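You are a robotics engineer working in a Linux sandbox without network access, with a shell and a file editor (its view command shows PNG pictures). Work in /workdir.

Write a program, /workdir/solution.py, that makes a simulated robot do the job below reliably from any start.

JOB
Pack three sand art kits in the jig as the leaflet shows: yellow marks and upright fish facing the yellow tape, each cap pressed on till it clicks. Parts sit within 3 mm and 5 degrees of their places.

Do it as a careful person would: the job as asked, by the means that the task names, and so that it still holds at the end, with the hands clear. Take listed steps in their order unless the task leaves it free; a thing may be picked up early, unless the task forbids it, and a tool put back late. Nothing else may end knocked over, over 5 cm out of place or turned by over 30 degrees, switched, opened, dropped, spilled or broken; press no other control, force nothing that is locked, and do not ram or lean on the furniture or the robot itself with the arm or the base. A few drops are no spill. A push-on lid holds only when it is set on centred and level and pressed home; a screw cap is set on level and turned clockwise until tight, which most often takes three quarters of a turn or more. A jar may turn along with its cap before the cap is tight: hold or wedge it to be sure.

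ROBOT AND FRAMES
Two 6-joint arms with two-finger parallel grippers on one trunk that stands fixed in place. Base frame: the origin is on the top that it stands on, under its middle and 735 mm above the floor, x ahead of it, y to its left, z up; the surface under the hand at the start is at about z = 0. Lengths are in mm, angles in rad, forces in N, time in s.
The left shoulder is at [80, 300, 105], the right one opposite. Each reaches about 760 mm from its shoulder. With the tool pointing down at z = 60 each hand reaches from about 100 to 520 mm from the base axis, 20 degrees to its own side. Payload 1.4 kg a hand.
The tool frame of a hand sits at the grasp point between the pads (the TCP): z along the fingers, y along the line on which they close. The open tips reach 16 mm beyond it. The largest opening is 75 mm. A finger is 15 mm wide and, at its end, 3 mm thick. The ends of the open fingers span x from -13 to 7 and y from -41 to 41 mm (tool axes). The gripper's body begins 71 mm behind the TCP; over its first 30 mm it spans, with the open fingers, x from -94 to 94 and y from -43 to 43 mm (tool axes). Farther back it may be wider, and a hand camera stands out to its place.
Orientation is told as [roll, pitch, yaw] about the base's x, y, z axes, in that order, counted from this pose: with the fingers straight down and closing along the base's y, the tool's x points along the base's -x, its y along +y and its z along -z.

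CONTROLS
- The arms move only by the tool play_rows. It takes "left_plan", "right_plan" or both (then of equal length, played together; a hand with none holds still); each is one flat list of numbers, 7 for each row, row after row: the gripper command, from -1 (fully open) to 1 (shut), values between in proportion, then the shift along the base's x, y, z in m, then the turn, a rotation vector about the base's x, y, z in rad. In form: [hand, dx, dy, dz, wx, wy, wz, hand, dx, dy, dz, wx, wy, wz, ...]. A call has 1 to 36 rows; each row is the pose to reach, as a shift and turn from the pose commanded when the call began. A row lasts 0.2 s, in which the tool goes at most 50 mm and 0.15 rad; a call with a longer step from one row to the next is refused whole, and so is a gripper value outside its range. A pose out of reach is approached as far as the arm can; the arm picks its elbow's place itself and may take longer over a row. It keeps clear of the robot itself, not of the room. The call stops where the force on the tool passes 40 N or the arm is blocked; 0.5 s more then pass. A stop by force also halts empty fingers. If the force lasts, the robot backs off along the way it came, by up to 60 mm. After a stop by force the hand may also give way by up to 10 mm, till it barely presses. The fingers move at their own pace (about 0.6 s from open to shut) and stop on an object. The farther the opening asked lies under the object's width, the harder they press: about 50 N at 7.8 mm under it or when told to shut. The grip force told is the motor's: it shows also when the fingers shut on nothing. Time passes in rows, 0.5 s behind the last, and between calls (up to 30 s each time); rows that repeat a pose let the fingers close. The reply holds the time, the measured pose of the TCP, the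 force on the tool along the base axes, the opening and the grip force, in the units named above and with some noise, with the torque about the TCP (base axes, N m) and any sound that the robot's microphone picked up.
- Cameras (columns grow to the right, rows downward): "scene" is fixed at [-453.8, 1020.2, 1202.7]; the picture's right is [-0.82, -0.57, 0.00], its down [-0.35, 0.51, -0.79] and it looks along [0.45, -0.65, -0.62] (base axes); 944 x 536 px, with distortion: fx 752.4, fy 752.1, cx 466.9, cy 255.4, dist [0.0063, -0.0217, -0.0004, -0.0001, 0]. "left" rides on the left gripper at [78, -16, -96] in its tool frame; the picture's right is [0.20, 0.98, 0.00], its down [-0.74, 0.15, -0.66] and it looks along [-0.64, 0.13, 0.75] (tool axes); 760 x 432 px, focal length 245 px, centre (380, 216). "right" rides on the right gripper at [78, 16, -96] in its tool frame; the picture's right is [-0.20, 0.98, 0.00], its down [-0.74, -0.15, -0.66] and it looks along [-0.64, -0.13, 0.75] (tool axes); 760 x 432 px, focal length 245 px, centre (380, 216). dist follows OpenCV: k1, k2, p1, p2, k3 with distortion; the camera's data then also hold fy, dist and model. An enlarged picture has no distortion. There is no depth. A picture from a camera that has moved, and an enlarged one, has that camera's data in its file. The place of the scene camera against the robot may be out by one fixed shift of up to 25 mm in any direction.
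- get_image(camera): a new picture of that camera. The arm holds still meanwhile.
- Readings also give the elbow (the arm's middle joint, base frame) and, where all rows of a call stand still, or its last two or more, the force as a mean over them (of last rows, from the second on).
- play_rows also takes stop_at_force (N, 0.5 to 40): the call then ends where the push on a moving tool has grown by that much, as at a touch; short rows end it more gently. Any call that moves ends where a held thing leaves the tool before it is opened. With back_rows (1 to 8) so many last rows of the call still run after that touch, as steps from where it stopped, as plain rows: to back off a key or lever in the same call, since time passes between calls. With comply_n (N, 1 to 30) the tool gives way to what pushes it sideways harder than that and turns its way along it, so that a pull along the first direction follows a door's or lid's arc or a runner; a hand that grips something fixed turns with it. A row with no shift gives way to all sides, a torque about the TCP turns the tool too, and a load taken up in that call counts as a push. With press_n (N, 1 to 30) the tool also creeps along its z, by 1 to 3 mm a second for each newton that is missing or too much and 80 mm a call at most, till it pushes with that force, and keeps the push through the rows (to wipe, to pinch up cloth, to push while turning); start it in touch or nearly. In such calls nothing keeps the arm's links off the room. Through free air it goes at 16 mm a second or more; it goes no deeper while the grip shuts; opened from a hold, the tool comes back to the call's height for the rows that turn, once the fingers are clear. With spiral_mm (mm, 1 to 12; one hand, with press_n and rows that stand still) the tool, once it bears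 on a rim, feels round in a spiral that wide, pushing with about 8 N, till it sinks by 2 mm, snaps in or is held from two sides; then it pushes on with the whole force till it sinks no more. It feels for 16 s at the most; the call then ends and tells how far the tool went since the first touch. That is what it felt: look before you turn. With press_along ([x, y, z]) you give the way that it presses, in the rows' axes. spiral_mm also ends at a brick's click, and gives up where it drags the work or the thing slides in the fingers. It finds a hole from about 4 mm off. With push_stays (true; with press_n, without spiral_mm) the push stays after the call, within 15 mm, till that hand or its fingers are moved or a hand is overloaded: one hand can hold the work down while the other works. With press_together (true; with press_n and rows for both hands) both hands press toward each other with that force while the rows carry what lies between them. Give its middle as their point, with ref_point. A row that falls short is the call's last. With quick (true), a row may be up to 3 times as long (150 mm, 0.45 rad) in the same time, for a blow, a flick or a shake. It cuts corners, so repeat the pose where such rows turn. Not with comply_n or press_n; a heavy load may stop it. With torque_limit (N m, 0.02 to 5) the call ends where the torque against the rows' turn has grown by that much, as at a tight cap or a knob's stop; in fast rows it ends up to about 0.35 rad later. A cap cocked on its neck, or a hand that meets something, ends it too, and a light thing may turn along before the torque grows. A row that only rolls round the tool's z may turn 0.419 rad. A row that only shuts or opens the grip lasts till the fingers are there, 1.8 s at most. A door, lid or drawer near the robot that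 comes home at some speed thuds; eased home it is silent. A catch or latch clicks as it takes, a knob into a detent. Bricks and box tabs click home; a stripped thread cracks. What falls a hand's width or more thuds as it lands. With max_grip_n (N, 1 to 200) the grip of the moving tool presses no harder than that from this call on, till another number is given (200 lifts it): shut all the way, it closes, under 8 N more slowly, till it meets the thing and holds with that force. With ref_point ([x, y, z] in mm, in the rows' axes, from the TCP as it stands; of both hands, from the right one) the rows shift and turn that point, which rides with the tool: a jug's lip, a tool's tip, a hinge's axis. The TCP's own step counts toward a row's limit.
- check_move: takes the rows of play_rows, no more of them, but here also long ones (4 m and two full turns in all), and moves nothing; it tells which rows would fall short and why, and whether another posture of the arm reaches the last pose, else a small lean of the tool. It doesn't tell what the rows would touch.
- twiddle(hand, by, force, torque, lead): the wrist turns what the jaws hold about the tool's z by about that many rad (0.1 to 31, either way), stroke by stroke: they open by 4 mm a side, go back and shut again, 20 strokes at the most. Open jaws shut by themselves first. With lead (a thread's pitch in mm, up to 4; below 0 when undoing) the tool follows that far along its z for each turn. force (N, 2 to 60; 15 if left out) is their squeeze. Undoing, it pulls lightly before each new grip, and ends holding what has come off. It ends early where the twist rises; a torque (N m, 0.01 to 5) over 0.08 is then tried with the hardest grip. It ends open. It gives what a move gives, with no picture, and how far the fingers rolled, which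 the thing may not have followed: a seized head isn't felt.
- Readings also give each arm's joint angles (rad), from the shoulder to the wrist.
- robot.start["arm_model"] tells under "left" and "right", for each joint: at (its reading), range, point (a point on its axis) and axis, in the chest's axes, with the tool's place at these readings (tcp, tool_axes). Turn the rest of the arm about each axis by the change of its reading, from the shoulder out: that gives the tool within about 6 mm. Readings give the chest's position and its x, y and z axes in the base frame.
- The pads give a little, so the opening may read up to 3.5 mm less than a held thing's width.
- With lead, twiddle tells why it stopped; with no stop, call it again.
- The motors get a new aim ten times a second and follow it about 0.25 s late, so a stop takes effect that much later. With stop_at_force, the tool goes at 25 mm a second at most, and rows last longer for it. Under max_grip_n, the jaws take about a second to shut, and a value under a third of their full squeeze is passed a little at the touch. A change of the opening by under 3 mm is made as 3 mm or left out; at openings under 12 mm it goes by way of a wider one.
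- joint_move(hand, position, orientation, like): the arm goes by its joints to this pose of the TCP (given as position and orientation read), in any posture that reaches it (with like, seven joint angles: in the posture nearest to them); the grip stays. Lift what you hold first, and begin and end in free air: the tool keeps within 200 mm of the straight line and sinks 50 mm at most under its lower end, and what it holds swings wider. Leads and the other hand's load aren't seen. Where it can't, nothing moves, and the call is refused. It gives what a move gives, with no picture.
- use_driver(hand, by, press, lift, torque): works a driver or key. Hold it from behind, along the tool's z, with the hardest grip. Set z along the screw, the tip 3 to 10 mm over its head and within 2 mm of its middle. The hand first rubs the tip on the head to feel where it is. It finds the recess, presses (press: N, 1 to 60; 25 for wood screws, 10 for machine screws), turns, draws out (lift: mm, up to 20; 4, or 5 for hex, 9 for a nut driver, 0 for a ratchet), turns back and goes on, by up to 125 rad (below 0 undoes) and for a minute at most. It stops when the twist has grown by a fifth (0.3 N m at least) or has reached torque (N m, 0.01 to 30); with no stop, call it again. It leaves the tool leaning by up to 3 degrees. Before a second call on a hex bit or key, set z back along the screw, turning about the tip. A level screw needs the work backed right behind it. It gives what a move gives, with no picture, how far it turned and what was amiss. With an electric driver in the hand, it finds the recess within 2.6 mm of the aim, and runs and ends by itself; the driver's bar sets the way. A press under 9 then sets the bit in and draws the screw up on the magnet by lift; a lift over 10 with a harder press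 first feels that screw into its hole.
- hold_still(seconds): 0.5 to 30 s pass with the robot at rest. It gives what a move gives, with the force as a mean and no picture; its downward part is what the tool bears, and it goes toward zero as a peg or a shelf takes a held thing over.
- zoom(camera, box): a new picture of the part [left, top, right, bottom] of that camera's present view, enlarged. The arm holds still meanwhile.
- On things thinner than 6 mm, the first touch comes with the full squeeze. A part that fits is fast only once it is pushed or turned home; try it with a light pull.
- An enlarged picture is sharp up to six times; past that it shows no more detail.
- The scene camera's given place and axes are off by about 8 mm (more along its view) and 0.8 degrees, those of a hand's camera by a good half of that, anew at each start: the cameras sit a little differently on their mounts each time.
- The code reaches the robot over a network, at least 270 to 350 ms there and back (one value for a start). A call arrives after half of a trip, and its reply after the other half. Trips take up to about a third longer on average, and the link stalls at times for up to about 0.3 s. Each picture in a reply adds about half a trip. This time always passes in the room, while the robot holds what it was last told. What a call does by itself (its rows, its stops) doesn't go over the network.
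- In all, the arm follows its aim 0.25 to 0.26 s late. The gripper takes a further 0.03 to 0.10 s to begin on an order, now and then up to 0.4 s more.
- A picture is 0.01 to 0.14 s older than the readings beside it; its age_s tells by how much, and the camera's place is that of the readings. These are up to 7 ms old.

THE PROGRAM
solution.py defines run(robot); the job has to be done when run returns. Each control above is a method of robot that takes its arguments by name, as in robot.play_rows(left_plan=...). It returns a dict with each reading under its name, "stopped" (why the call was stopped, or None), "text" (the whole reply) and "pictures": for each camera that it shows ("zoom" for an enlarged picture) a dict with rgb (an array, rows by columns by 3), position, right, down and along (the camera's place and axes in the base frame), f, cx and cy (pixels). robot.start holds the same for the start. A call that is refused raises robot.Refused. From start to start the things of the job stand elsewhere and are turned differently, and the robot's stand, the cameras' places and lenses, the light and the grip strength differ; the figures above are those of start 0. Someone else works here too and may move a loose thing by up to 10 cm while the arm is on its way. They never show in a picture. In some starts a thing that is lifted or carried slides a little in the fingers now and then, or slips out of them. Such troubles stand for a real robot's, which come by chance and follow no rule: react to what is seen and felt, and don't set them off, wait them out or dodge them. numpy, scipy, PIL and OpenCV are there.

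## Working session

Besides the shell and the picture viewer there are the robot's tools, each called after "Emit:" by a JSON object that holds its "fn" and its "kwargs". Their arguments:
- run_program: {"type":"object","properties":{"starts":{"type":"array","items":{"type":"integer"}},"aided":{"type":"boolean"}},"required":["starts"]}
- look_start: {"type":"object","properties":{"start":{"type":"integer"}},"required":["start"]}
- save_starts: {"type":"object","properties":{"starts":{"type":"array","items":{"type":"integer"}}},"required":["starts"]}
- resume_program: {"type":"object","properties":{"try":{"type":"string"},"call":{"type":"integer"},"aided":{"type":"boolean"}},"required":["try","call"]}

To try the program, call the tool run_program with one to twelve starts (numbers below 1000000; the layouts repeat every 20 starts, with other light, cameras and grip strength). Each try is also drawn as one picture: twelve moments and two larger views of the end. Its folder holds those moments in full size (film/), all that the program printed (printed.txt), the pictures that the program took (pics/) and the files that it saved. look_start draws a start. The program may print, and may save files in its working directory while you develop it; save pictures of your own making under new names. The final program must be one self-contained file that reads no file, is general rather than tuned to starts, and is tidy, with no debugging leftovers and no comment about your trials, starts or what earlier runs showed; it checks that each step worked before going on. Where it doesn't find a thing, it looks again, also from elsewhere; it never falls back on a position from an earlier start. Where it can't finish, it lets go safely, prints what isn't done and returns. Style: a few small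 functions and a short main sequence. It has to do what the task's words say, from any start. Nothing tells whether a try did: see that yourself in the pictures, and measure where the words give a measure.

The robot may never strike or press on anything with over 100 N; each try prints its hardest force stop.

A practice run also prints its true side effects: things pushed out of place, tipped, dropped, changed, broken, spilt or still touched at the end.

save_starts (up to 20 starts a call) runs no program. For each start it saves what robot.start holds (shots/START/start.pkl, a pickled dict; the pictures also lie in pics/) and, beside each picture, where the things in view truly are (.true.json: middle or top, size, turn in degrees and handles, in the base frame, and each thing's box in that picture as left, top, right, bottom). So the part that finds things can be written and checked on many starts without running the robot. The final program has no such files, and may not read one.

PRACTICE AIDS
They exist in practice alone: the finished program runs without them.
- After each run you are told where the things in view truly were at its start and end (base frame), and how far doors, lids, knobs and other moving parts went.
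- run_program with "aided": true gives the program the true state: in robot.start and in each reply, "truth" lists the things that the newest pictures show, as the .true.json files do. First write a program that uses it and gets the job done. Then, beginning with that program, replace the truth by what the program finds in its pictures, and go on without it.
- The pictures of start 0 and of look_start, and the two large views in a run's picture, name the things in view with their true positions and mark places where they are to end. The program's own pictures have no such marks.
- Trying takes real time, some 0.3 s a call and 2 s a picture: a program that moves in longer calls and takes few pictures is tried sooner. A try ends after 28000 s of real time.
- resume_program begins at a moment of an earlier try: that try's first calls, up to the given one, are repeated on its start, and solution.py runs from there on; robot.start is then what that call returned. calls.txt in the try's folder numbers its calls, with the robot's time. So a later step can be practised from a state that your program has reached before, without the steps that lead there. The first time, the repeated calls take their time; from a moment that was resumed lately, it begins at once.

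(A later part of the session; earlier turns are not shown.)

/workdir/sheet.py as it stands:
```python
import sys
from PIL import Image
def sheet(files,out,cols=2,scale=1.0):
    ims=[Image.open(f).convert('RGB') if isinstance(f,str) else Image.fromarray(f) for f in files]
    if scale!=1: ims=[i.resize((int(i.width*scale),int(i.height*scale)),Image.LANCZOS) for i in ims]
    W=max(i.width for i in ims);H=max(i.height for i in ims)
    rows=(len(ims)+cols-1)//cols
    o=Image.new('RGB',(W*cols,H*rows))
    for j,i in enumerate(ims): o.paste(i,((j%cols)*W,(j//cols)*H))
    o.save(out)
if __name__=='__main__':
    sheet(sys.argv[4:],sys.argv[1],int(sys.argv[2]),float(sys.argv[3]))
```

Emit:
{"fn": "run_program", "kwargs": {"starts": [86,87,88,89,90,91,93,100]}}

```text
start 86: the program ran to its end; ended at 1541 s after 855 calls; force stops 0; side effects: none; picture: runs/039_start86/film.png
truly, at the start (base frame, mm): packing jig middle [263.0, -85.0, 20.0], turned 168.0 degrees; clear kit case middle [215.0, 137.0, 65.0], turned -90.0 degrees; fish picture board middle [214.0, -375.0, 71.0], turned -90.0 degrees; carded sand strip middle [215.0, -458.0, 67.0], turned -90.0 degrees; long peeling stick middle [213.0, -509.0, 68.0], turned -90.0 degrees; clear kit case middle [295.0, 137.0, 65.0], turned -90.0 degrees; fish picture board middle [294.0, -375.0, 71.0], turned -90.0 degrees; carded sand strip middle [295.0, -458.0, 67.0], turned -90.0 degrees; long peeling stick middle [294.0, -512.0, 68.0], turned -90.0 degrees; clear kit case middle [375.0, 137.0, 65.0], turned -90.0 degrees; fish picture board middle [377.0, -375.0, 71.0], turned -90.0 degrees; carded sand strip middle [375.0, -458.0, 67.0], turned -90.0 degrees; long peeling stick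 middle [376.0, -508.0, 68.0], turned -90.0 degrees; red header cap middle [219.0, 241.0, 21.0], turned 8.0 degrees; red header cap middle [249.0, 300.0, 21.0], turned 6.0 degrees; red header cap middle [372.0, 290.0, 21.0], turned 61.0 degrees
truly, at the end (base frame, mm): packing jig middle [263.0, -85.0, 20.0], turned 168.0 degrees; clear kit case middle [156.0, -61.0, 64.0], turned 168.0 degrees; fish picture board middle [263.0, -89.0, 73.0], turned 168.0 degrees; carded sand strip middle [285.0, -86.0, 69.0], turned 168.0 degrees; long peeling stick middle [131.0, -51.0, 70.0], turned 16.0 degrees; fish picture board middle [157.0, -67.0, 73.0], turned 168.0 degrees; carded sand strip middle [179.0, -62.0, 69.0], turned 168.0 degrees; clear kit case middle [264.0, -84.0, 64.0], turned 168.0 degrees; long peeling stick middle [236.0, -77.0, 70.0], turned -47.0 degrees; red header cap middle [371.0, -109.0, 129.0], turned 167.0 degrees; red header cap middle [156.0, -61.0, 128.0], turned -12.0 degrees; red header cap middle [264.0, -84.0, 128.0], turned 168.0 degrees

start 87: the program ran to its end; ended at 1404 s after 784 calls; force stops 0; side effects: none; picture: runs/039_start87/film.png
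truly, at the start (base frame, mm): packing jig middle [261.0, -95.0, 20.0], turned -166.0 degrees; clear kit case middle [219.0, 145.0, 65.0], turned -85.0 degrees; fish picture board middle [214.0, -375.0, 71.0], turned -90.0 degrees; carded sand strip middle [215.0, -458.0, 67.0], turned -90.0 degrees; long peeling stick middle [213.0, -509.0, 68.0], turned -90.0 degrees; clear kit case middle [298.0, 152.0, 65.0], turned -85.0 degrees; fish picture board middle [294.0, -375.0, 71.0], turned -90.0 degrees; carded sand strip middle [295.0, -458.0, 67.0], turned -90.0 degrees; long peeling stick middle [294.0, -512.0, 68.0], turned -90.0 degrees; clear kit case middle [378.0, 159.0, 65.0], turned -85.0 degrees; fish picture board middle [377.0, -375.0, 71.0], turned -90.0 degrees; carded sand strip middle [375.0, -458.0, 67.0], turned -90.0 degrees; long peeling stick middle [376.0, -508.0, 68.0], turned -90.0 degrees; red header cap middle [214.0, 250.0, 21.0], turned 176.0 degrees; red header cap middle [288.0, 269.0, 33.0], turned -85.0 degrees; red header cap middle [368.0, 277.0, 33.0], turned -85.0 degrees
truly, at the end (base frame, mm): packing jig middle [261.0, -95.0, 20.0], turned -166.0 degrees; clear kit case middle [368.0, -68.0, 64.0], turned -166.0 degrees; fish picture board middle [155.0, -126.0, 73.0], turned -166.0 degrees; long peeling stick middle [342.0, -72.0, 70.0], turned -47.0 degrees; clear kit case middle [262.0, -95.0, 64.0], turned -166.0 degrees; fish picture board middle [263.0, -101.0, 73.0], turned -166.0 degrees; carded sand strip middle [177.0, -113.0, 69.0], turned -166.0 degrees; long peeling stick middle [234.0, -97.0, 70.0], turned -31.0 degrees; clear kit case middle [155.0, -121.0, 64.0], turned -166.0 degrees; fish picture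 board middle [371.0, -73.0, 73.0], turned -166.0 degrees; carded sand strip middle [282.0, -87.0, 69.0], turned -166.0 degrees; long peeling stick middle [128.0, -127.0, 70.0], turned 54.0 degrees; red header cap middle [155.0, -121.0, 128.0], turned 14.0 degrees; red header cap middle [262.0, -95.0, 128.0], turned -166.0 degrees; red header cap middle [368.0, -68.0, 128.0], turned -166.0 degrees

start 88: the program ran to its end; ended at 1573 s after 837 calls; force stops 0; side effects: none; picture: runs/039_start88/film.png
truly, at the start (base frame, mm): packing jig middle [250.0, -106.0, 20.0], turned -59.0 degrees; clear kit case middle [226.0, 143.0, 65.0], turned -87.0 degrees; fish picture board middle [214.0, -375.0, 71.0], turned -90.0 degrees; carded sand strip middle [215.0, -458.0, 67.0], turned -90.0 degrees; long peeling stick middle [213.0, -509.0, 68.0], turned -90.0 degrees; clear kit case middle [306.0, 147.0, 65.0], turned -87.0 degrees; fish picture board middle [294.0, -375.0, 71.0], turned -90.0 degrees; carded sand strip middle [295.0, -458.0, 67.0], turned -90.0 degrees; long peeling stick middle [294.0, -512.0, 68.0], turned -90.0 degrees; clear kit case middle [385.0, 152.0, 65.0], turned -87.0 degrees; fish picture board middle [377.0, -375.0, 71.0], turned -90.0 degrees; carded sand strip middle [375.0, -458.0, 67.0], turned -90.0 degrees; long peeling stick middle [376.0, -508.0, 68.0], turned -90.0 degrees; red header cap middle [219.0, 261.0, 33.0], turned -87.0 degrees; red header cap middle [261.0, 249.0, 21.0], turned -85.0 degrees; red header cap middle [334.0, 285.0, 21.0], turned 74.0 degrees
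truly, at the end (base frame, mm): packing jig middle [250.0, -106.0, 20.0], turned -59.0 degrees; clear kit case middle [194.0, -10.0, 64.0], turned -59.0 degrees; fish picture board middle [310.0, -196.0, 73.0], turned -59.0 degrees; clear kit case middle [249.0, -105.0, 64.0], turned -59.0 degrees; fish picture board middle [254.0, -101.0, 73.0], turned -59.0 degrees; clear kit case middle [306.0, -201.0, 64.0], turned -59.0 degrees; fish picture board middle [198.0, -6.0, 73.0], turned -59.0 degrees; red header cap middle [194.0, -10.0, 128.0], turned -59.0 degrees; red header cap middle [249.0, -105.0, 128.0], turned -60.0 degrees; red header cap middle [306.0, -201.0, 128.0], turned 121.0 degrees

start 89: the program ran to its end; ended at 1618 s after 860 calls; force stops 0; side effects: none; picture: runs/039_start89/film.png
truly, at the start (base frame, mm): packing jig middle [207.0, 115.0, 20.0], turned 172.0 degrees; clear kit case middle [165.0, 487.0, 65.0], turned -90.0 degrees; fish picture board middle [164.0, -25.0, 71.0], turned -90.0 degrees; carded sand strip middle [165.0, -108.0, 67.0], turned -90.0 degrees; long peeling stick middle [163.0, -159.0, 68.0], turned -90.0 degrees; clear kit case middle [245.0, 487.0, 65.0], turned -90.0 degrees; fish picture board middle [244.0, -25.0, 71.0], turned -90.0 degrees; carded sand strip middle [245.0, -108.0, 67.0], turned -90.0 degrees; long peeling stick middle [244.0, -162.0, 68.0], turned -90.0 degrees; clear kit case middle [325.0, 487.0, 65.0], turned -90.0 degrees; fish picture board middle [327.0, -25.0, 71.0], turned -90.0 degrees; carded sand strip middle [325.0, -108.0, 67.0], turned -90.0 degrees; long peeling stick middle [326.0, -158.0, 68.0], turned -90.0 degrees; red header cap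 middle [171.0, 647.0, 21.0], turned -131.0 degrees; red header cap middle [245.0, 605.0, 33.0], turned -90.0 degrees; red header cap middle [325.0, 605.0, 33.0], turned -90.0 degrees
truly, at the end (base frame, mm): packing jig middle [207.0, 115.0, 20.0], turned 172.0 degrees; clear kit case middle [317.0, 99.0, 64.0], turned 172.0 degrees; clear kit case middle [208.0, 115.0, 64.0], turned 172.0 degrees; clear kit case middle [98.0, 130.0, 64.0], turned 172.0 degrees; red header cap middle [98.0, 130.0, 128.0], turned -8.0 degrees; red header cap middle [317.0, 99.0, 128.0], turned 172.0 degrees; red header cap middle [208.0, 115.0, 128.0], turned 172.0 degrees
Trying again: the hands have no place to meet.

start 90: the program ran to its end; ended at 1344 s after 757 calls; force stops 0; side effects: none; picture: runs/039_start90/film.png
truly, at the start (base frame, mm): packing jig middle [275.0, -120.0, 20.0], turned -90.0 degrees; clear kit case middle [215.0, 137.0, 65.0], turned -90.0 degrees; fish picture board middle [214.0, -375.0, 71.0], turned -90.0 degrees; carded sand strip middle [215.0, -458.0, 67.0], turned -90.0 degrees; long peeling stick middle [213.0, -509.0, 68.0], turned -90.0 degrees; clear kit case middle [295.0, 137.0, 65.0], turned -90.0 degrees; fish picture board middle [294.0, -375.0, 71.0], turned -90.0 degrees; carded sand strip middle [295.0, -458.0, 67.0], turned -90.0 degrees; long peeling stick middle [294.0, -512.0, 68.0], turned -90.0 degrees; clear kit case middle [375.0, 137.0, 65.0], turned -90.0 degrees; fish picture board middle [377.0, -375.0, 71.0], turned -90.0 degrees; carded sand strip middle [375.0, -458.0, 67.0], turned -90.0 degrees; long peeling stick middle [376.0, -508.0, 68.0], turned -90.0 degrees;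 red header cap middle [215.0, 255.0, 33.0], turned -90.0 degrees; red header cap middle [295.0, 255.0, 33.0], turned -90.0 degrees; red header cap middle [375.0, 255.0, 33.0], turned -90.0 degrees
truly, at the end (base frame, mm): packing jig middle [275.0, -120.0, 20.0], turned -90.0 degrees; clear kit case middle [275.0, -121.0, 64.0], turned -90.0 degrees; fish picture board middle [281.0, -10.0, 73.0], turned -90.0 degrees; carded sand strip middle [273.0, 12.0, 69.0], turned -89.0 degrees; long peeling stick middle [273.0, -148.0, 70.0], turned -21.0 degrees; clear kit case middle [275.0, -229.0, 64.0], turned -90.0 degrees; fish picture board middle [282.0, -119.0, 73.0], turned -90.0 degrees; carded sand strip middle [271.0, -209.0, 69.0], turned -88.0 degrees; long peeling stick middle [271.0, -257.0, 70.0], turned 15.0 degrees; clear kit case middle [275.0, -9.0, 64.0], turned -90.0 degrees; fish picture board middle [281.0, -228.0, 73.0], turned -90.0 degrees; carded sand strip middle [271.0, -97.0, 69.0], turned -90.0 degrees; long peeling stick middle [274.0, -37.0, 70.0], turned 7.0 degrees; red header cap middle [275.0, -229.0, 128.0], turned -90.0 degrees; red header cap middle [275.0, -9.0, 129.0], turned -90.0 degrees; red header cap middle [275.0, -121.0, 128.0], turned 90.0 degrees

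start 91: the program ran to its end; ended at 1506 s after 818 calls; force stops 0; side effects: none; picture: runs/039_start91/film.png
truly, at the start (base frame, mm): packing jig middle [252.0, -81.0, 20.0], turned 9.0 degrees; clear kit case middle [215.0, 137.0, 65.0], turned -90.0 degrees; fish picture board middle [214.0, -375.0, 71.0], turned -90.0 degrees; carded sand strip middle [215.0, -458.0, 67.0], turned -90.0 degrees; long peeling stick middle [213.0, -509.0, 68.0], turned -90.0 degrees; clear kit case middle [295.0, 137.0, 65.0], turned -90.0 degrees; fish picture board middle [294.0, -375.0, 71.0], turned -90.0 degrees; carded sand strip middle [295.0, -458.0, 67.0], turned -90.0 degrees; long peeling stick middle [294.0, -512.0, 68.0], turned -90.0 degrees; clear kit case middle [375.0, 137.0, 65.0], turned -90.0 degrees; fish picture board middle [377.0, -375.0, 71.0], turned -90.0 degrees; carded sand strip middle [375.0, -458.0, 67.0], turned -90.0 degrees; long peeling stick middle [376.0, -508.0, 68.0], turned -90.0 degrees; red header cap middle [215.0, 255.0, 33.0], turned -90.0 degrees; red header cap middle [295.0, 255.0, 33.0], turned -90.0 degrees; red header cap middle [369.0, 303.0, 21.0], turned -13.0 degrees
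truly, at the end (base frame, mm): packing jig middle [252.0, -81.0, 20.0], turned 9.0 degrees; clear kit case middle [253.0, -81.0, 64.0], turned 9.0 degrees; fish picture board middle [361.0, -59.0, 73.0], turned 9.0 degrees; clear kit case middle [361.0, -64.0, 64.0], turned 9.0 degrees; fish picture board middle [253.0, -74.0, 73.0], turned 9.0 degrees; clear kit case middle [144.0, -99.0, 64.0], turned 9.0 degrees; fish picture board middle [145.0, -93.0, 73.0], turned 9.0 degrees; red header cap middle [253.0, -81.0, 129.0], turned -171.0 degrees; red header cap middle [361.0, -64.0, 128.0], turned -171.0 degrees; red header cap middle [144.0, -99.0, 128.0], turned -171.0 degrees

start 93: the program ran to its end; ended at 1615 s after 842 calls; force stops 0; side effects: none; picture: runs/039_start93/film.png
truly, at the start (base frame, mm): packing jig middle [238.0, -44.0, 20.0], turned 173.0 degrees; clear kit case middle [221.0, 147.0, 65.0], turned -96.0 degrees; fish picture board middle [214.0, -375.0, 71.0], turned -90.0 degrees; carded sand strip middle [215.0, -458.0, 67.0], turned -90.0 degrees; long peeling stick middle [213.0, -509.0, 68.0], turned -90.0 degrees; clear kit case middle [300.0, 139.0, 65.0], turned -96.0 degrees; fish picture board middle [294.0, -375.0, 71.0], turned -90.0 degrees; carded sand strip middle [295.0, -458.0, 67.0], turned -90.0 degrees; long peeling stick middle [294.0, -512.0, 68.0], turned -90.0 degrees; clear kit case middle [380.0, 131.0, 65.0], turned -96.0 degrees; fish picture board middle [377.0, -375.0, 71.0], turned -90.0 degrees; carded sand strip middle [375.0, -458.0, 67.0], turned -90.0 degrees; long peeling stick middle [376.0, -508.0, 68.0], turned -90.0 degrees; red header cap middle [233.0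, 265.0, 33.0], turned -96.0 degrees; red header cap middle [272.0, 251.0, 21.0], turned -100.0 degrees; red header cap middle [370.0, 270.0, 21.0], turned 96.0 degrees
truly, at the end (base frame, mm): packing jig middle [238.0, -44.0, 20.0], turned 173.0 degrees; clear kit case middle [237.0, -44.0, 64.0], turned 173.0 degrees; fish picture board middle [128.0, -37.0, 73.0], turned 173.0 degrees; carded sand strip middle [151.0, -29.0, 69.0], turned 173.0 degrees; long peeling stick middle [209.0, -39.0, 70.0], turned -41.0 degrees; carded sand strip middle [261.0, -45.0, 69.0], turned 173.0 degrees; clear kit case middle [128.0, -31.0, 64.0], turned 173.0 degrees; fish picture board middle [235.0, -48.0, 73.0], turned 173.0 degrees; long peeling stick middle [101.0, -24.0, 70.0], turned 40.0 degrees; red header cap middle [237.0, -43.0, 129.0], turned -7.0 degrees; red header cap middle [128.0, -31.0, 128.0], turned -7.0 degrees; red header cap middle [348.0, -57.0, 128.0], turned 173.0 degrees

start 100: the program ran to its end; ended at 1971 s after 1003 calls; force stops 0; side effects: none; picture: runs/039_start100/film.png
truly, at the start (base frame, mm): packing jig middle [253.0, -101.0, 20.0], turned 89.0 degrees; clear kit case middle [215.0, 137.0, 65.0], turned -90.0 degrees; fish picture board middle [214.0, -375.0, 71.0], turned -90.0 degrees; carded sand strip middle [215.0, -458.0, 67.0], turned -90.0 degrees; long peeling stick middle [213.0, -509.0, 68.0], turned -90.0 degrees; clear kit case middle [295.0, 137.0, 65.0], turned -90.0 degrees; fish picture board middle [294.0, -375.0, 71.0], turned -90.0 degrees; carded sand strip middle [295.0, -458.0, 67.0], turned -90.0 degrees; long peeling stick middle [294.0, -512.0, 68.0], turned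 -90.0 degrees; clear kit case middle [375.0, 137.0, 65.0], turned -90.0 degrees; fish picture board middle [377.0, -375.0, 71.0], turned -90.0 degrees; carded sand strip middle [375.0, -458.0, 67.0], turned -90.0 degrees; long peeling stick middle [376.0, -508.0, 68.0], turned -90.0 degrees; red header cap middle [215.0, 255.0, 33.0], turned -90.0 degrees; red header cap middle [302.0, 293.0, 21.0], turned 113.0 degrees; red header cap middle [360.0, 296.0, 21.0], turned -93.0 degrees
truly, at the end (base frame, mm): packing jig middle [253.0, -101.0, 20.0], turned 89.0 degrees; clear kit case middle [251.0, -211.0, 64.0], turned 89.0 degrees; fish picture board middle [251.0, 10.0, 73.0], turned 89.0 degrees; carded sand strip middle [257.0, -121.0, 69.0], turned 89.0 degrees; long peeling stick middle [254.0, -182.0, 70.0], turned -16.0 degrees; clear kit case middle [253.0, -101.0, 64.0], turned 89.0 degrees; fish picture board middle [247.0, -101.0, 73.0], turned 89.0 degrees; long peeling stick middle [256.0, -72.0, 70.0], turned 88.0 degrees; clear kit case middle [255.0, 9.0, 64.0], turned 89.0 degrees; fish picture board middle [245.0, -211.0, 73.0], turned 89.0 degrees; carded sand strip middle [255.0, -231.0, 69.0], turned 89.0 degrees; red header cap middle [255.0, 10.0, 129.0], turned 89.0 degrees; red header cap middle [251.0, -211.0, 128.0], turned -91.0 degrees; red header cap middle [253.0, -101.0, 128.0], turned 88.0 degrees
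Trying again: a board has slid in the fingers.
```

```bash
cd /workdir && cmp solution.py sol_final3.py && echo same && python chk.py 86 87 88 89 91 93 100 && ls -la v/a.png && cat chk.py
```

```text
same
86 [535, 583, 629]
87 [533, 580, 626]
88 [564, 610, 657]
89 [586, 631, 678]
91 [541, 585, 631]
93 [564, 611, 657]
100 [788, 795, 843]
-rw-r--r-- 1 agent agent 2562895 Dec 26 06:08 v/a.png
"""chk.py START...: the last three inspection close-ups before the caps"""
import glob,sys,numpy as np
from PIL import Image
from sheet import sheet
fs=[];n=lambda f:int(f.split('/')[-1].split('_')[0])
for s in sys.argv[1:]:
    run=sorted(glob.glob(f'runs/*_start{s}'))[-1]
    f=sorted(glob.glob(run+'/pics/*.png'),key=n)
    c=[f[i] for i in range(1,len(f)-1) if 'zoom' in f[i] and 'zoom' not in f[i-1] and 'zoom' not in f[i+1] and n(f[i])>300]
    sig=''.join(x.split('_')[-1][0] for x in f);import re
    t=n(f[[m.start() for m in re.finditer('[lr]{4}z[lr]z[lr]z',sig)][-1]])
    k=sum(n(x)<t for x in c)
    print(s,[n(x) for x in c[k-3:k]]);fs+=c[k-3:k]
sheet(fs,'v/a.png',3,0.5)
```

View /workdir/v/a.png

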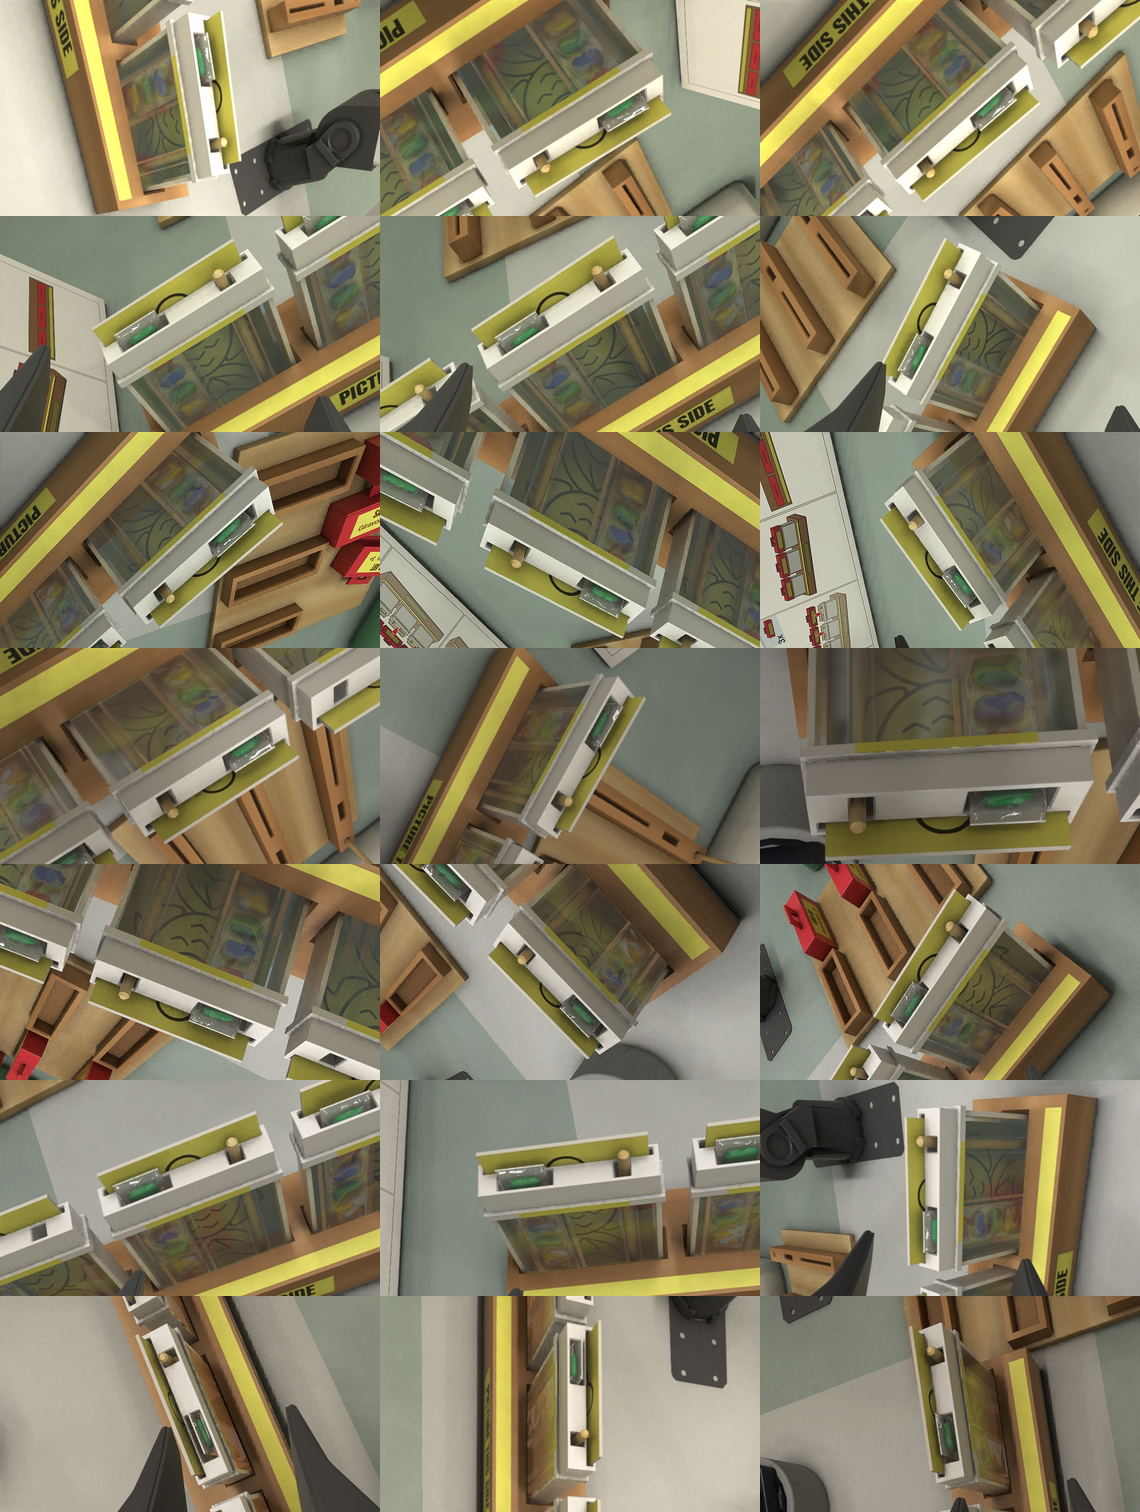

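```bash
cd /workdir && python - <<'E'
import glob
from sheet import sheet
n=lambda f:int(f.split('/')[-1].split('_')[0])
for s in (90,100):
    run=sorted(glob.glob(f'runs/*_start{s}'))[-1]
    f=sorted(glob.glob(run+'/pics/*.png'),key=n)
    z=[x for x in f if 'zoom' in x and n(x)>450]
    print(s,run,[n(x) for x in z])
E
python chk.py 90; cp v/a.png v/a90.png
```

```text
90 runs/039_start90 [455, 457, 459, 476, 478, 479, 482, 483, 497, 501, 503, 505, 523, 525, 526, 528, 529, 542, 547, 549, 551, 567, 570, 571, 573, 574, 586, 590, 592, 594, 611, 613, 614, 616, 617, 629, 645, 648, 651, 656, 658, 660, 674, 676, 677, 679, 680, 688, 693, 695, 698, 707, 709, 711, 725, 727, 728, 730, 731, 740, 745, 747, 749, 760, 762, 764, 777, 779, 780, 782, 783, 792, 798, 800, 802]
100 runs/039_start100 [453, 455, 456, 458, 459, 474, 478, 480, 482, 501, 503, 504, 506, 507, 520, 527, 533, 535, 537, 559, 565, 571, 573, 575, 594, 596, 597, 599, 600, 615, 621, 627, 629, 631, 650, 652, 653, 655, 656, 668, 673, 680, 682, 684, 701, 703, 704, 706, 707, 722, 727, 733, 735, 737, 755, 757, 758, 761, 762, 776, 782, 788, 795, 801, 803, 805, 823, 825, 826, 828, 829, 843, 857, 862, 867, 871, 873, 875, 889, 891, 892, 894, 895, 903, 908, 910, 912, 920, 922, 925, 938, 942, 944, 946, 958, 960, 961, 963, 964, 972, 978, 980, 982, 995, 997, 999, 1012, 1017, 1019, 1021, 1033, 1035, 1036, 1038, 1039, 1048, 1053, 1055, 1057]
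90 [542, 586, 629]
```

Emit:
{"fn": "run_program", "kwargs": {"starts": [92,94,95,96,97,98,99,101]}}

```text
start 92: the program ran to its end; ended at 1549 s after 853 calls; force stops 0; side effects: none; picture: runs/040_start92/film.png
truly, at the start (base frame, mm): packing jig middle [240.0, 1.0, 20.0], turned -173.0 degrees; clear kit case middle [215.0, 137.0, 65.0], turned -90.0 degrees; fish picture board middle [214.0, -375.0, 71.0], turned -90.0 degrees; carded sand strip middle [215.0, -458.0, 67.0], turned -90.0 degrees; long peeling stick middle [213.0, -509.0, 68.0], turned -90.0 degrees; clear kit case middle [295.0, 137.0, 65.0], turned -90.0 degrees; fish picture board middle [294.0, -375.0, 71.0], turned -90.0 degrees; carded sand strip middle [295.0, -458.0, 67.0], turned -90.0 degrees; long peeling stick middle [294.0, -512.0, 68.0], turned -90.0 degrees; clear kit case middle [375.0, 137.0, 65.0], turned -90.0 degrees; fish picture board middle [377.0, -375.0, 71.0], turned -90.0 degrees; carded sand strip middle [375.0, -458.0, 67.0], turned -90.0 degrees; long peeling stick middle [376.0, -508.0, 68.0], turned -90.0 degrees; red header cap middle [215.0, 255.0, 33.0], turned -90.0 degrees; red header cap middle [295.0, 255.0, 33.0], turned -90.0 degrees; red header cap middle [390.0, 285.0, 21.0], turned -50.0 degrees
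truly, at the end (base frame, mm): packing jig middle [240.0, 1.0, 20.0], turned -173.0 degrees; clear kit case middle [350.0, 14.0, 64.0], turned -173.0 degrees; fish picture board middle [130.0, -17.0, 73.0], turned -173.0 degrees; clear kit case middle [240.0, 2.0, 64.0], turned -173.0 degrees; fish picture board middle [349.0, 9.0, 73.0], turned -173.0 degrees; carded sand strip middle [373.0, 20.0, 69.0], turned -174.0 degrees; long peeling stick middle [102.0, -13.0, 70.0], turned 40.0 degrees; clear kit case middle [131.0, -12.0, 64.0], turned -173.0 degrees; fish picture board middle [242.0, -5.0, 73.0], turned -173.0 degrees; carded sand strip middle [263.0, 9.0, 69.0], turned -173.0 degrees; long peeling stick middle [322.0, 14.0, 70.0], turned -7.0 degrees; red header cap middle [240.0, 2.0, 129.0], turned -173.0 degrees; red header cap middle [131.0, -12.0, 128.0], turned -173.0 degrees; red header cap middle [350.0, 14.0, 128.0], turned 7.0 degrees
Trying again: a cap could not be lifted with this grasp.

start 94: the program ran to its end; ended at 1832 s after 972 calls; force stops 0; side effects: none; picture: runs/040_start94/film.png
truly, at the start (base frame, mm): packing jig middle [318.0, 174.0, 20.0], turned -150.0 degrees; clear kit case middle [265.0, 387.0, 65.0], turned -90.0 degrees; fish picture board middle [264.0, -125.0, 71.0], turned -90.0 degrees; carded sand strip middle [265.0, -208.0, 67.0], turned -90.0 degrees; long peeling stick middle [263.0, -259.0, 68.0], turned -90.0 degrees; clear kit case middle [345.0, 387.0, 65.0], turned -90.0 degrees; fish picture board middle [344.0, -125.0, 71.0], turned -90.0 degrees; carded sand strip middle [345.0, -208.0, 67.0], turned -90.0 degrees; long peeling stick middle [344.0, -262.0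, 68.0], turned -90.0 degrees; clear kit case middle [425.0, 387.0, 65.0], turned -90.0 degrees; fish picture board middle [427.0, -125.0, 71.0], turned -90.0 degrees; carded sand strip middle [425.0, -208.0, 67.0], turned -90.0 degrees; long peeling stick middle [426.0, -258.0, 68.0], turned -90.0 degrees; red header cap middle [265.0, 505.0, 33.0], turned -90.0 degrees; red header cap middle [332.0, 515.0, 21.0], turned 82.0 degrees; red header cap middle [444.0, 492.0, 21.0], turned 155.0 degrees
truly, at the end (base frame, mm): packing jig middle [318.0, 174.0, 20.0], turned -150.0 degrees; clear kit case middle [413.0, 228.0, 64.0], turned -150.0 degrees; fish picture board middle [415.0, 222.0, 73.0], turned -150.0 degrees; carded sand strip middle [338.0, 188.0, 69.0], turned -150.0 degrees; long peeling stick middle [389.0, 216.0, 70.0], turned -94.0 degrees; clear kit case middle [319.0, 174.0, 64.0], turned -150.0 degrees; fish picture board middle [228.0, 115.0, 73.0], turned -150.0 degrees; carded sand strip middle [241.0, 135.0, 69.0], turned -150.0 degrees; long peeling stick middle [293.0, 164.0, 70.0], turned -1.0 degrees; clear kit case middle [223.0, 120.0, 64.0], turned -150.0 degrees; fish picture board middle [321.0, 169.0, 73.0], turned -150.0 degrees; carded sand strip middle [432.0, 244.0, 69.0], turned -150.0 degrees; long peeling stick middle [199.0, 108.0, 70.0], turned 8.0 degrees; red header cap middle [413.0, 228.0, 128.0], turned -150.0 degrees; red header cap middle [223.0, 120.0, 128.0], turned -149.0 degrees; red header cap middle [319.0, 174.0, 128.0], turned 30.0 degrees
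Trying again: a pose is out of reach.

start 95: the program ran to its end; ended at 1777 s after 921 calls; force stops 0; side effects: none; picture: runs/040_start95/film.png
truly, at the start (base frame, mm): packing jig middle [251.0, -104.0, 20.0], turned 35.0 degrees; clear kit case middle [211.0, 135.0, 65.0], turned -92.0 degrees; fish picture board middle [214.0, -375.0, 71.0], turned -90.0 degrees; carded sand strip middle [215.0, -458.0, 67.0], turned -90.0 degrees; long peeling stick middle [213.0, -509.0, 68.0], turned -90.0 degrees; clear kit case middle [291.0, 132.0, 65.0], turned -92.0 degrees; fish picture board middle [294.0, -375.0, 71.0], turned -90.0 degrees; carded sand strip middle [295.0, -458.0, 67.0], turned -90.0 degrees; long peeling stick middle [294.0, -512.0, 68.0], turned -90.0 degrees; clear kit case middle [370.0, 130.0, 65.0], turned -92.0 degrees; fish picture board middle [377.0, -375.0, 71.0], turned -90.0 degrees; carded sand strip middle [375.0, -458.0, 67.0], turned -90.0 degrees; long peeling stick middle [376.0, -508.0, 68.0], turned -90.0 degrees; red header cap middle [219.0, 232.0, 21.0], turned 9.0 degrees; red header cap middle [294.0, 250.0, 33.0], turned -92.0 degrees; red header cap middle [403.0, 235.0, 21.0], turned -163.0 degrees
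truly, at the end (base frame, mm): packing jig middle [251.0, -104.0, 20.0], turned 35.0 degrees; clear kit case middle [162.0, -167.0, 64.0], turned 35.0 degrees; fish picture board middle [339.0, -35.0, 73.0], turned 35.0 degrees; clear kit case middle [252.0, -104.0, 64.0], turned 35.0 degrees; fish picture board middle [160.0, -161.0, 73.0], turned 35.0 degrees; clear kit case middle [342.0, -40.0, 64.0], turned 35.0 degrees; fish picture board middle [248.0, -100.0, 73.0], turned 35.0 degrees; red header cap middle [252.0, -104.0, 128.0], turned 35.0 degrees; red header cap middle [162.0, -167.0, 128.0], turned -144.0 degrees; red header cap middle [342.0, -40.0, 128.0], turned -145.0 degrees

start 96: the program ran to its end; ended at 1535 s after 852 calls; force stops 0; side effects: none; picture: runs/040_start96/film.png
truly, at the start (base frame, mm): packing jig middle [245.0, -53.0, 20.0], turned 12.0 degrees; clear kit case middle [224.0, 136.0, 65.0], turned -95.0 degrees; fish picture board middle [214.0, -375.0, 71.0], turned -90.0 degrees; carded sand strip middle [215.0, -458.0, 67.0], turned -90.0 degrees; long peeling stick middle [213.0, -509.0, 68.0], turned -90.0 degrees; clear kit case middle [304.0, 129.0, 65.0], turned -95.0 degrees; fish picture board middle [294.0, -375.0, 71.0], turned -90.0 degrees; carded sand strip middle [295.0, -458.0, 67.0], turned -90.0 degrees; long peeling stick middle [294.0, -512.0, 68.0], turned -90.0 degrees; clear kit case middle [383.0, 123.0, 65.0], turned -95.0 degrees; fish picture board middle [377.0, -375.0, 71.0], turned -90.0 degrees; carded sand strip middle [375.0, -458.0, 67.0], turned -90.0 degrees; long peeling stick middle [376.0, -508.0, 68.0], turned -90.0 degrees; red header cap middle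 [243.0, 286.0, 21.0], turned 78.0 degrees; red header cap middle [311.0, 283.0, 21.0], turned -92.0 degrees; red header cap middle [410.0, 270.0, 21.0], turned 88.0 degrees
truly, at the end (base frame, mm): packing jig middle [245.0, -53.0, 20.0], turned 12.0 degrees; clear kit case middle [138.0, -76.0, 64.0], turned 12.0 degrees; fish picture board middle [245.0, -46.0, 73.0], turned 12.0 degrees; clear kit case middle [353.0, -29.0, 64.0], turned 12.0 degrees; fish picture board middle [138.0, -70.0, 73.0], turned 12.0 degrees; clear kit case middle [245.0, -53.0, 64.0], turned 12.0 degrees; fish picture board middle [353.0, -23.0, 73.0], turned 12.0 degrees; red header cap middle [138.0, -76.0, 128.0], turned -168.0 degrees; red header cap middle [245.0, -53.0, 128.0], turned 12.0 degrees; red header cap middle [353.0, -29.0, 128.0], turned -168.0 degrees

start 97: the program ran to its end; ended at 1475 s after 824 calls; force stops 0; side effects: none; picture: runs/040_start97/film.png
truly, at the start (base frame, mm): packing jig middle [238.0, -22.0, 20.0], turned -10.0 degrees; clear kit case middle [225.0, 137.0, 65.0], turned -88.0 degrees; fish picture board middle [214.0, -375.0, 71.0], turned -90.0 degrees; carded sand strip middle [215.0, -458.0, 67.0], turned -90.0 degrees; long peeling stick middle [213.0, -509.0, 68.0], turned -90.0 degrees; clear kit case middle [305.0, 140.0, 65.0], turned -88.0 degrees; fish picture board middle [294.0, -375.0, 71.0], turned -90.0 degrees; carded sand strip middle [295.0, -458.0, 67.0], turned -90.0 degrees; long peeling stick middle [294.0, -512.0, 68.0], turned -90.0 degrees; clear kit case middle [385.0, 143.0, 65.0], turned -88.0 degrees; fish picture board middle [377.0, -375.0, 71.0], turned -90.0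 degrees; carded sand strip middle [375.0, -458.0, 67.0], turned -90.0 degrees; long peeling stick middle [376.0, -508.0, 68.0], turned -90.0 degrees; red header cap middle [220.0, 255.0, 33.0], turned -88.0 degrees; red header cap middle [300.0, 258.0, 33.0], turned -88.0 degrees; red header cap middle [418.0, 317.0, 21.0], turned 141.0 degrees
truly, at the end (base frame, mm): packing jig middle [238.0, -22.0, 20.0], turned -10.0 degrees; clear kit case middle [130.0, -2.0, 64.0], turned -10.0 degrees; fish picture board middle [347.0, -36.0, 73.0], turned -10.0 degrees; clear kit case middle [239.0, -22.0, 64.0], turned -10.0 degrees; fish picture board middle [131.0, 4.0, 73.0], turned -10.0 degrees; clear kit case middle [347.0, -42.0, 64.0], turned -10.0 degrees; fish picture board middle [240.0, -17.0, 73.0], turned -11.0 degrees; red header cap middle [130.0, -2.0, 128.0], turned -10.0 degrees; red header cap middle [239.0, -22.0, 128.0], turned 169.0 degrees; red header cap middle [347.0, -42.0, 128.0], turned 170.0 degrees

start 98: the program ran to its end; ended at 1522 s after 842 calls; force stops 0; side effects: none; picture: runs/040_start98/film.png
truly, at the start (base frame, mm): packing jig middle [238.0, -103.0, 20.0], turned 11.0 degrees; clear kit case middle [215.0, 137.0, 65.0], turned -90.0 degrees; fish picture board middle [214.0, -375.0, 71.0], turned -90.0 degrees; carded sand strip middle [215.0, -458.0, 67.0], turned -90.0 degrees; long peeling stick middle [213.0, -509.0, 68.0], turned -90.0 degrees; clear kit case middle [295.0, 137.0, 65.0], turned -90.0 degrees; fish picture board middle [294.0, -375.0, 71.0], turned -90.0 degrees; carded sand strip middle [295.0, -458.0, 67.0], turned -90.0 degrees; long peeling stick middle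 [294.0, -512.0, 68.0], turned -90.0 degrees; clear kit case middle [375.0, 137.0, 65.0], turned -90.0 degrees; fish picture board middle [377.0, -375.0, 71.0], turned -90.0 degrees; carded sand strip middle [375.0, -458.0, 67.0], turned -90.0 degrees; long peeling stick middle [376.0, -508.0, 68.0], turned -90.0 degrees; red header cap middle [218.0, 295.0, 21.0], turned 105.0 degrees; red header cap middle [295.0, 255.0, 33.0], turned -90.0 degrees; red header cap middle [389.0, 262.0, 21.0], turned -89.0 degrees
truly, at the end (base frame, mm): packing jig middle [238.0, -103.0, 20.0], turned 11.0 degrees; clear kit case middle [130.0, -123.0, 64.0], turned 11.0 degrees; fish picture board middle [129.0, -118.0, 73.0], turned 11.0 degrees; clear kit case middle [347.0, -82.0, 64.0], turned 11.0 degrees; fish picture board middle [346.0, -76.0, 73.0], turned 11.0 degrees; clear kit case middle [238.0, -104.0, 64.0], turned 11.0 degrees; fish picture board middle [239.0, -99.0, 73.0], turned 11.0 degrees; red header cap middle [238.0, -104.0, 128.0], turned 11.0 degrees; red header cap middle [347.0, -82.0, 128.0], turned -169.0 degrees; red header cap middle [130.0, -123.0, 128.0], turned 11.0 degrees

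start 99: the program ran to its end; ended at 1503 s after 797 calls; force stops 0; side effects: none; picture: runs/040_start99/film.png
truly, at the start (base frame, mm): packing jig middle [251.0, -25.0, 20.0], turned 172.0 degrees; clear kit case middle [214.0, 146.0, 65.0], turned -91.0 degrees; fish picture board middle [214.0, -375.0, 71.0], turned -90.0 degrees; carded sand strip middle [215.0, -458.0, 67.0], turned -90.0 degrees; long peeling stick middle [213.0, -509.0, 68.0], turned -90.0 degrees; clear kit case middle [294.0, 145.0, 65.0], turned -91.0 degrees; fish picture board middle [294.0, -375.0, 71.0], turned -90.0 degrees; carded sand strip middle [295.0, -458.0, 67.0], turned -90.0 degrees; long peeling stick middle [294.0, -512.0, 68.0], turned -90.0 degrees; clear kit case middle [374.0, 143.0, 65.0], turned -91.0 degrees; fish picture board middle [377.0, -375.0, 71.0], turned -90.0 degrees; carded sand strip middle [372.0, -458.0, 67.0], turned -90.0 degrees; long peeling stick middle [376.0, -508.0, 68.0], turned -90.0 degrees; red header cap middle [216.0, 264.0, 33.0], turned -91.0 degrees; red header cap middle [312.0, 283.0, 21.0], turned -90.0 degrees; red header cap middle [376.0, 261.0, 33.0], turned -91.0 degrees
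truly, at the end (base frame, mm): packing jig middle [251.0, -25.0, 20.0], turned 172.0 degrees; clear kit case middle [361.0, -40.0, 64.0], turned 172.0 degrees; fish picture board middle [143.0, -16.0, 73.0], turned 172.0 degrees; carded sand strip middle [165.0, -12.0, 69.0], turned 172.0 degrees; long peeling stick middle [334.0, -34.0, 70.0], turned 5.0 degrees; clear kit case middle [142.0, -11.0, 64.0], turned 172.0 degrees; fish picture board middle [251.0, -29.0, 73.0], turned 172.0 degrees; carded sand strip middle [275.0, -25.0, 69.0], turned 170.0 degrees; long peeling stick middle [115.0, -4.0, 70.0], turned 81.0 degrees; clear kit case middle [252.0, -24.0, 64.0], turned 172.0 degrees; fish picture board middle [362.0, -45.0, 73.0], turned 172.0 degrees; carded sand strip middle [385.0, -41.0, 69.0], turned 172.0 degrees; long peeling stick middle [225.0, -17.0, 70.0], turned -22.0 degrees; red header cap middle [361.0, -40.0, 128.0], turned 173.0 degrees; red header cap middle [142.0, -11.0, 128.0], turned -8.0 degrees; red header cap middle [252.0, -24.0, 128.0], turned 172.0 degrees

start 101: the program ran to its end; ended at 1747 s after 923 calls; force stops 0; side effects: none; picture: runs/040_start101/film.png
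truly, at the start (base frame, mm): packing jig middle [263.0, 152.0, 20.0], turned 61.0 degrees; clear kit case middle [217.0, 395.0, 65.0], turned -91.0 degrees; fish picture board middle [214.0, -125.0, 71.0], turned -90.0 degrees; carded sand strip middle [215.0, -208.0, 67.0], turned -90.0 degrees; long peeling stick middle [213.0, -259.0, 68.0], turned -90.0 degrees; clear kit case middle [297.0, 394.0, 65.0], turned -91.0 degrees; fish picture board middle [294.0, -125.0, 71.0], turned -90.0 degrees; carded sand strip middle [295.0, -208.0, 67.0], turned -90.0 degrees; long peeling stick middle [294.0, -262.0, 68.0], turned -90.0 degrees; clear kit case middle [377.0, 393.0, 65.0], turned -91.0 degrees; fish picture board middle [377.0, -125.0, 71.0], turned -90.0 degrees; carded sand strip middle [375.0, -208.0, 67.0], turned -90.0 degrees; long peeling stick middle [376.0, -258.0, 68.0], turned -90.0 degrees; red header cap middle [218.0, 513.0, 33.0], turned -91.0 degrees; red header cap middle [325.0, 524.0, 21.0], turned 99.0 degrees; red header cap middle [402.0, 542.0, 21.0], turned -144.0 degrees
truly, at the end (base frame, mm): packing jig middle [263.0, 152.0, 20.0], turned 61.0 degrees; clear kit case middle [210.0, 56.0, 64.0], turned 61.0 degrees; fish picture board middle [259.0, 153.0, 73.0], turned 61.0 degrees; clear kit case middle [263.0, 151.0, 64.0], turned 61.0 degrees; fish picture board middle [311.0, 249.0, 73.0], turned 61.0 degrees; clear kit case middle [316.0, 248.0, 64.0], turned 61.0 degrees; fish picture board middle [205.0, 60.0, 73.0], turned 61.0 degrees; red header cap middle [210.0, 56.0, 128.0], turned 61.0 degrees; red header cap middle [263.0, 152.0, 129.0], turned -118.0 degrees; red header cap middle [316.0, 248.0, 128.0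], turned -119.0 degrees
```

```bash
cd /workdir && python chk.py 92 94 95 96 97 98 99 101 && cp v/a.png v/a040.png && python - <<'E'
import glob
from sheet import sheet
n=lambda f:int(f.split('/')[-1].split('_')[0])
fs=[]
for s,ks in ((90,(542,586,629)),(100,(722,776,843)),(100,(727,782,788))):
    run=sorted(glob.glob(f'runs/*_start{s}'))[-1]
    for k in ks: fs+=glob.glob(run+f'/pics/{k:03d}_zoom*.png')
print(fs)
sheet(fs,'v/b.png',3,0.5)
E
for s in 92 94 95 96 97 98 99 101; do echo "== $s"; cat runs/040_start$s/printed.txt; done
```

```text
92 [700, 703, 707]
94 [703, 751, 803]
95 [660, 704, 750]
96 [565, 610, 655]
97 [570, 617, 663]
98 [582, 626, 671]
99 [546, 595, 642]
101 [624, 671, 718]
['runs/039_start90/pics/542_zoom.png', 'runs/039_start90/pics/586_zoom.png', 'runs/039_start90/pics/629_zoom.png', 'runs/039_start100/pics/722_zoom.png', 'runs/039_start100/pics/776_zoom.png', 'runs/039_start100/pics/843_zoom.png', 'runs/039_start100/pics/727_zoom.png', 'runs/039_start100/pics/782_zoom.png', 'runs/039_start100/pics/788_zoom.png']
== 92
Trying again: a cap could not be lifted with this grasp.
== 94
Trying again: a pose is out of reach.
== 95
== 96
== 97
== 98
== 99
== 101
```

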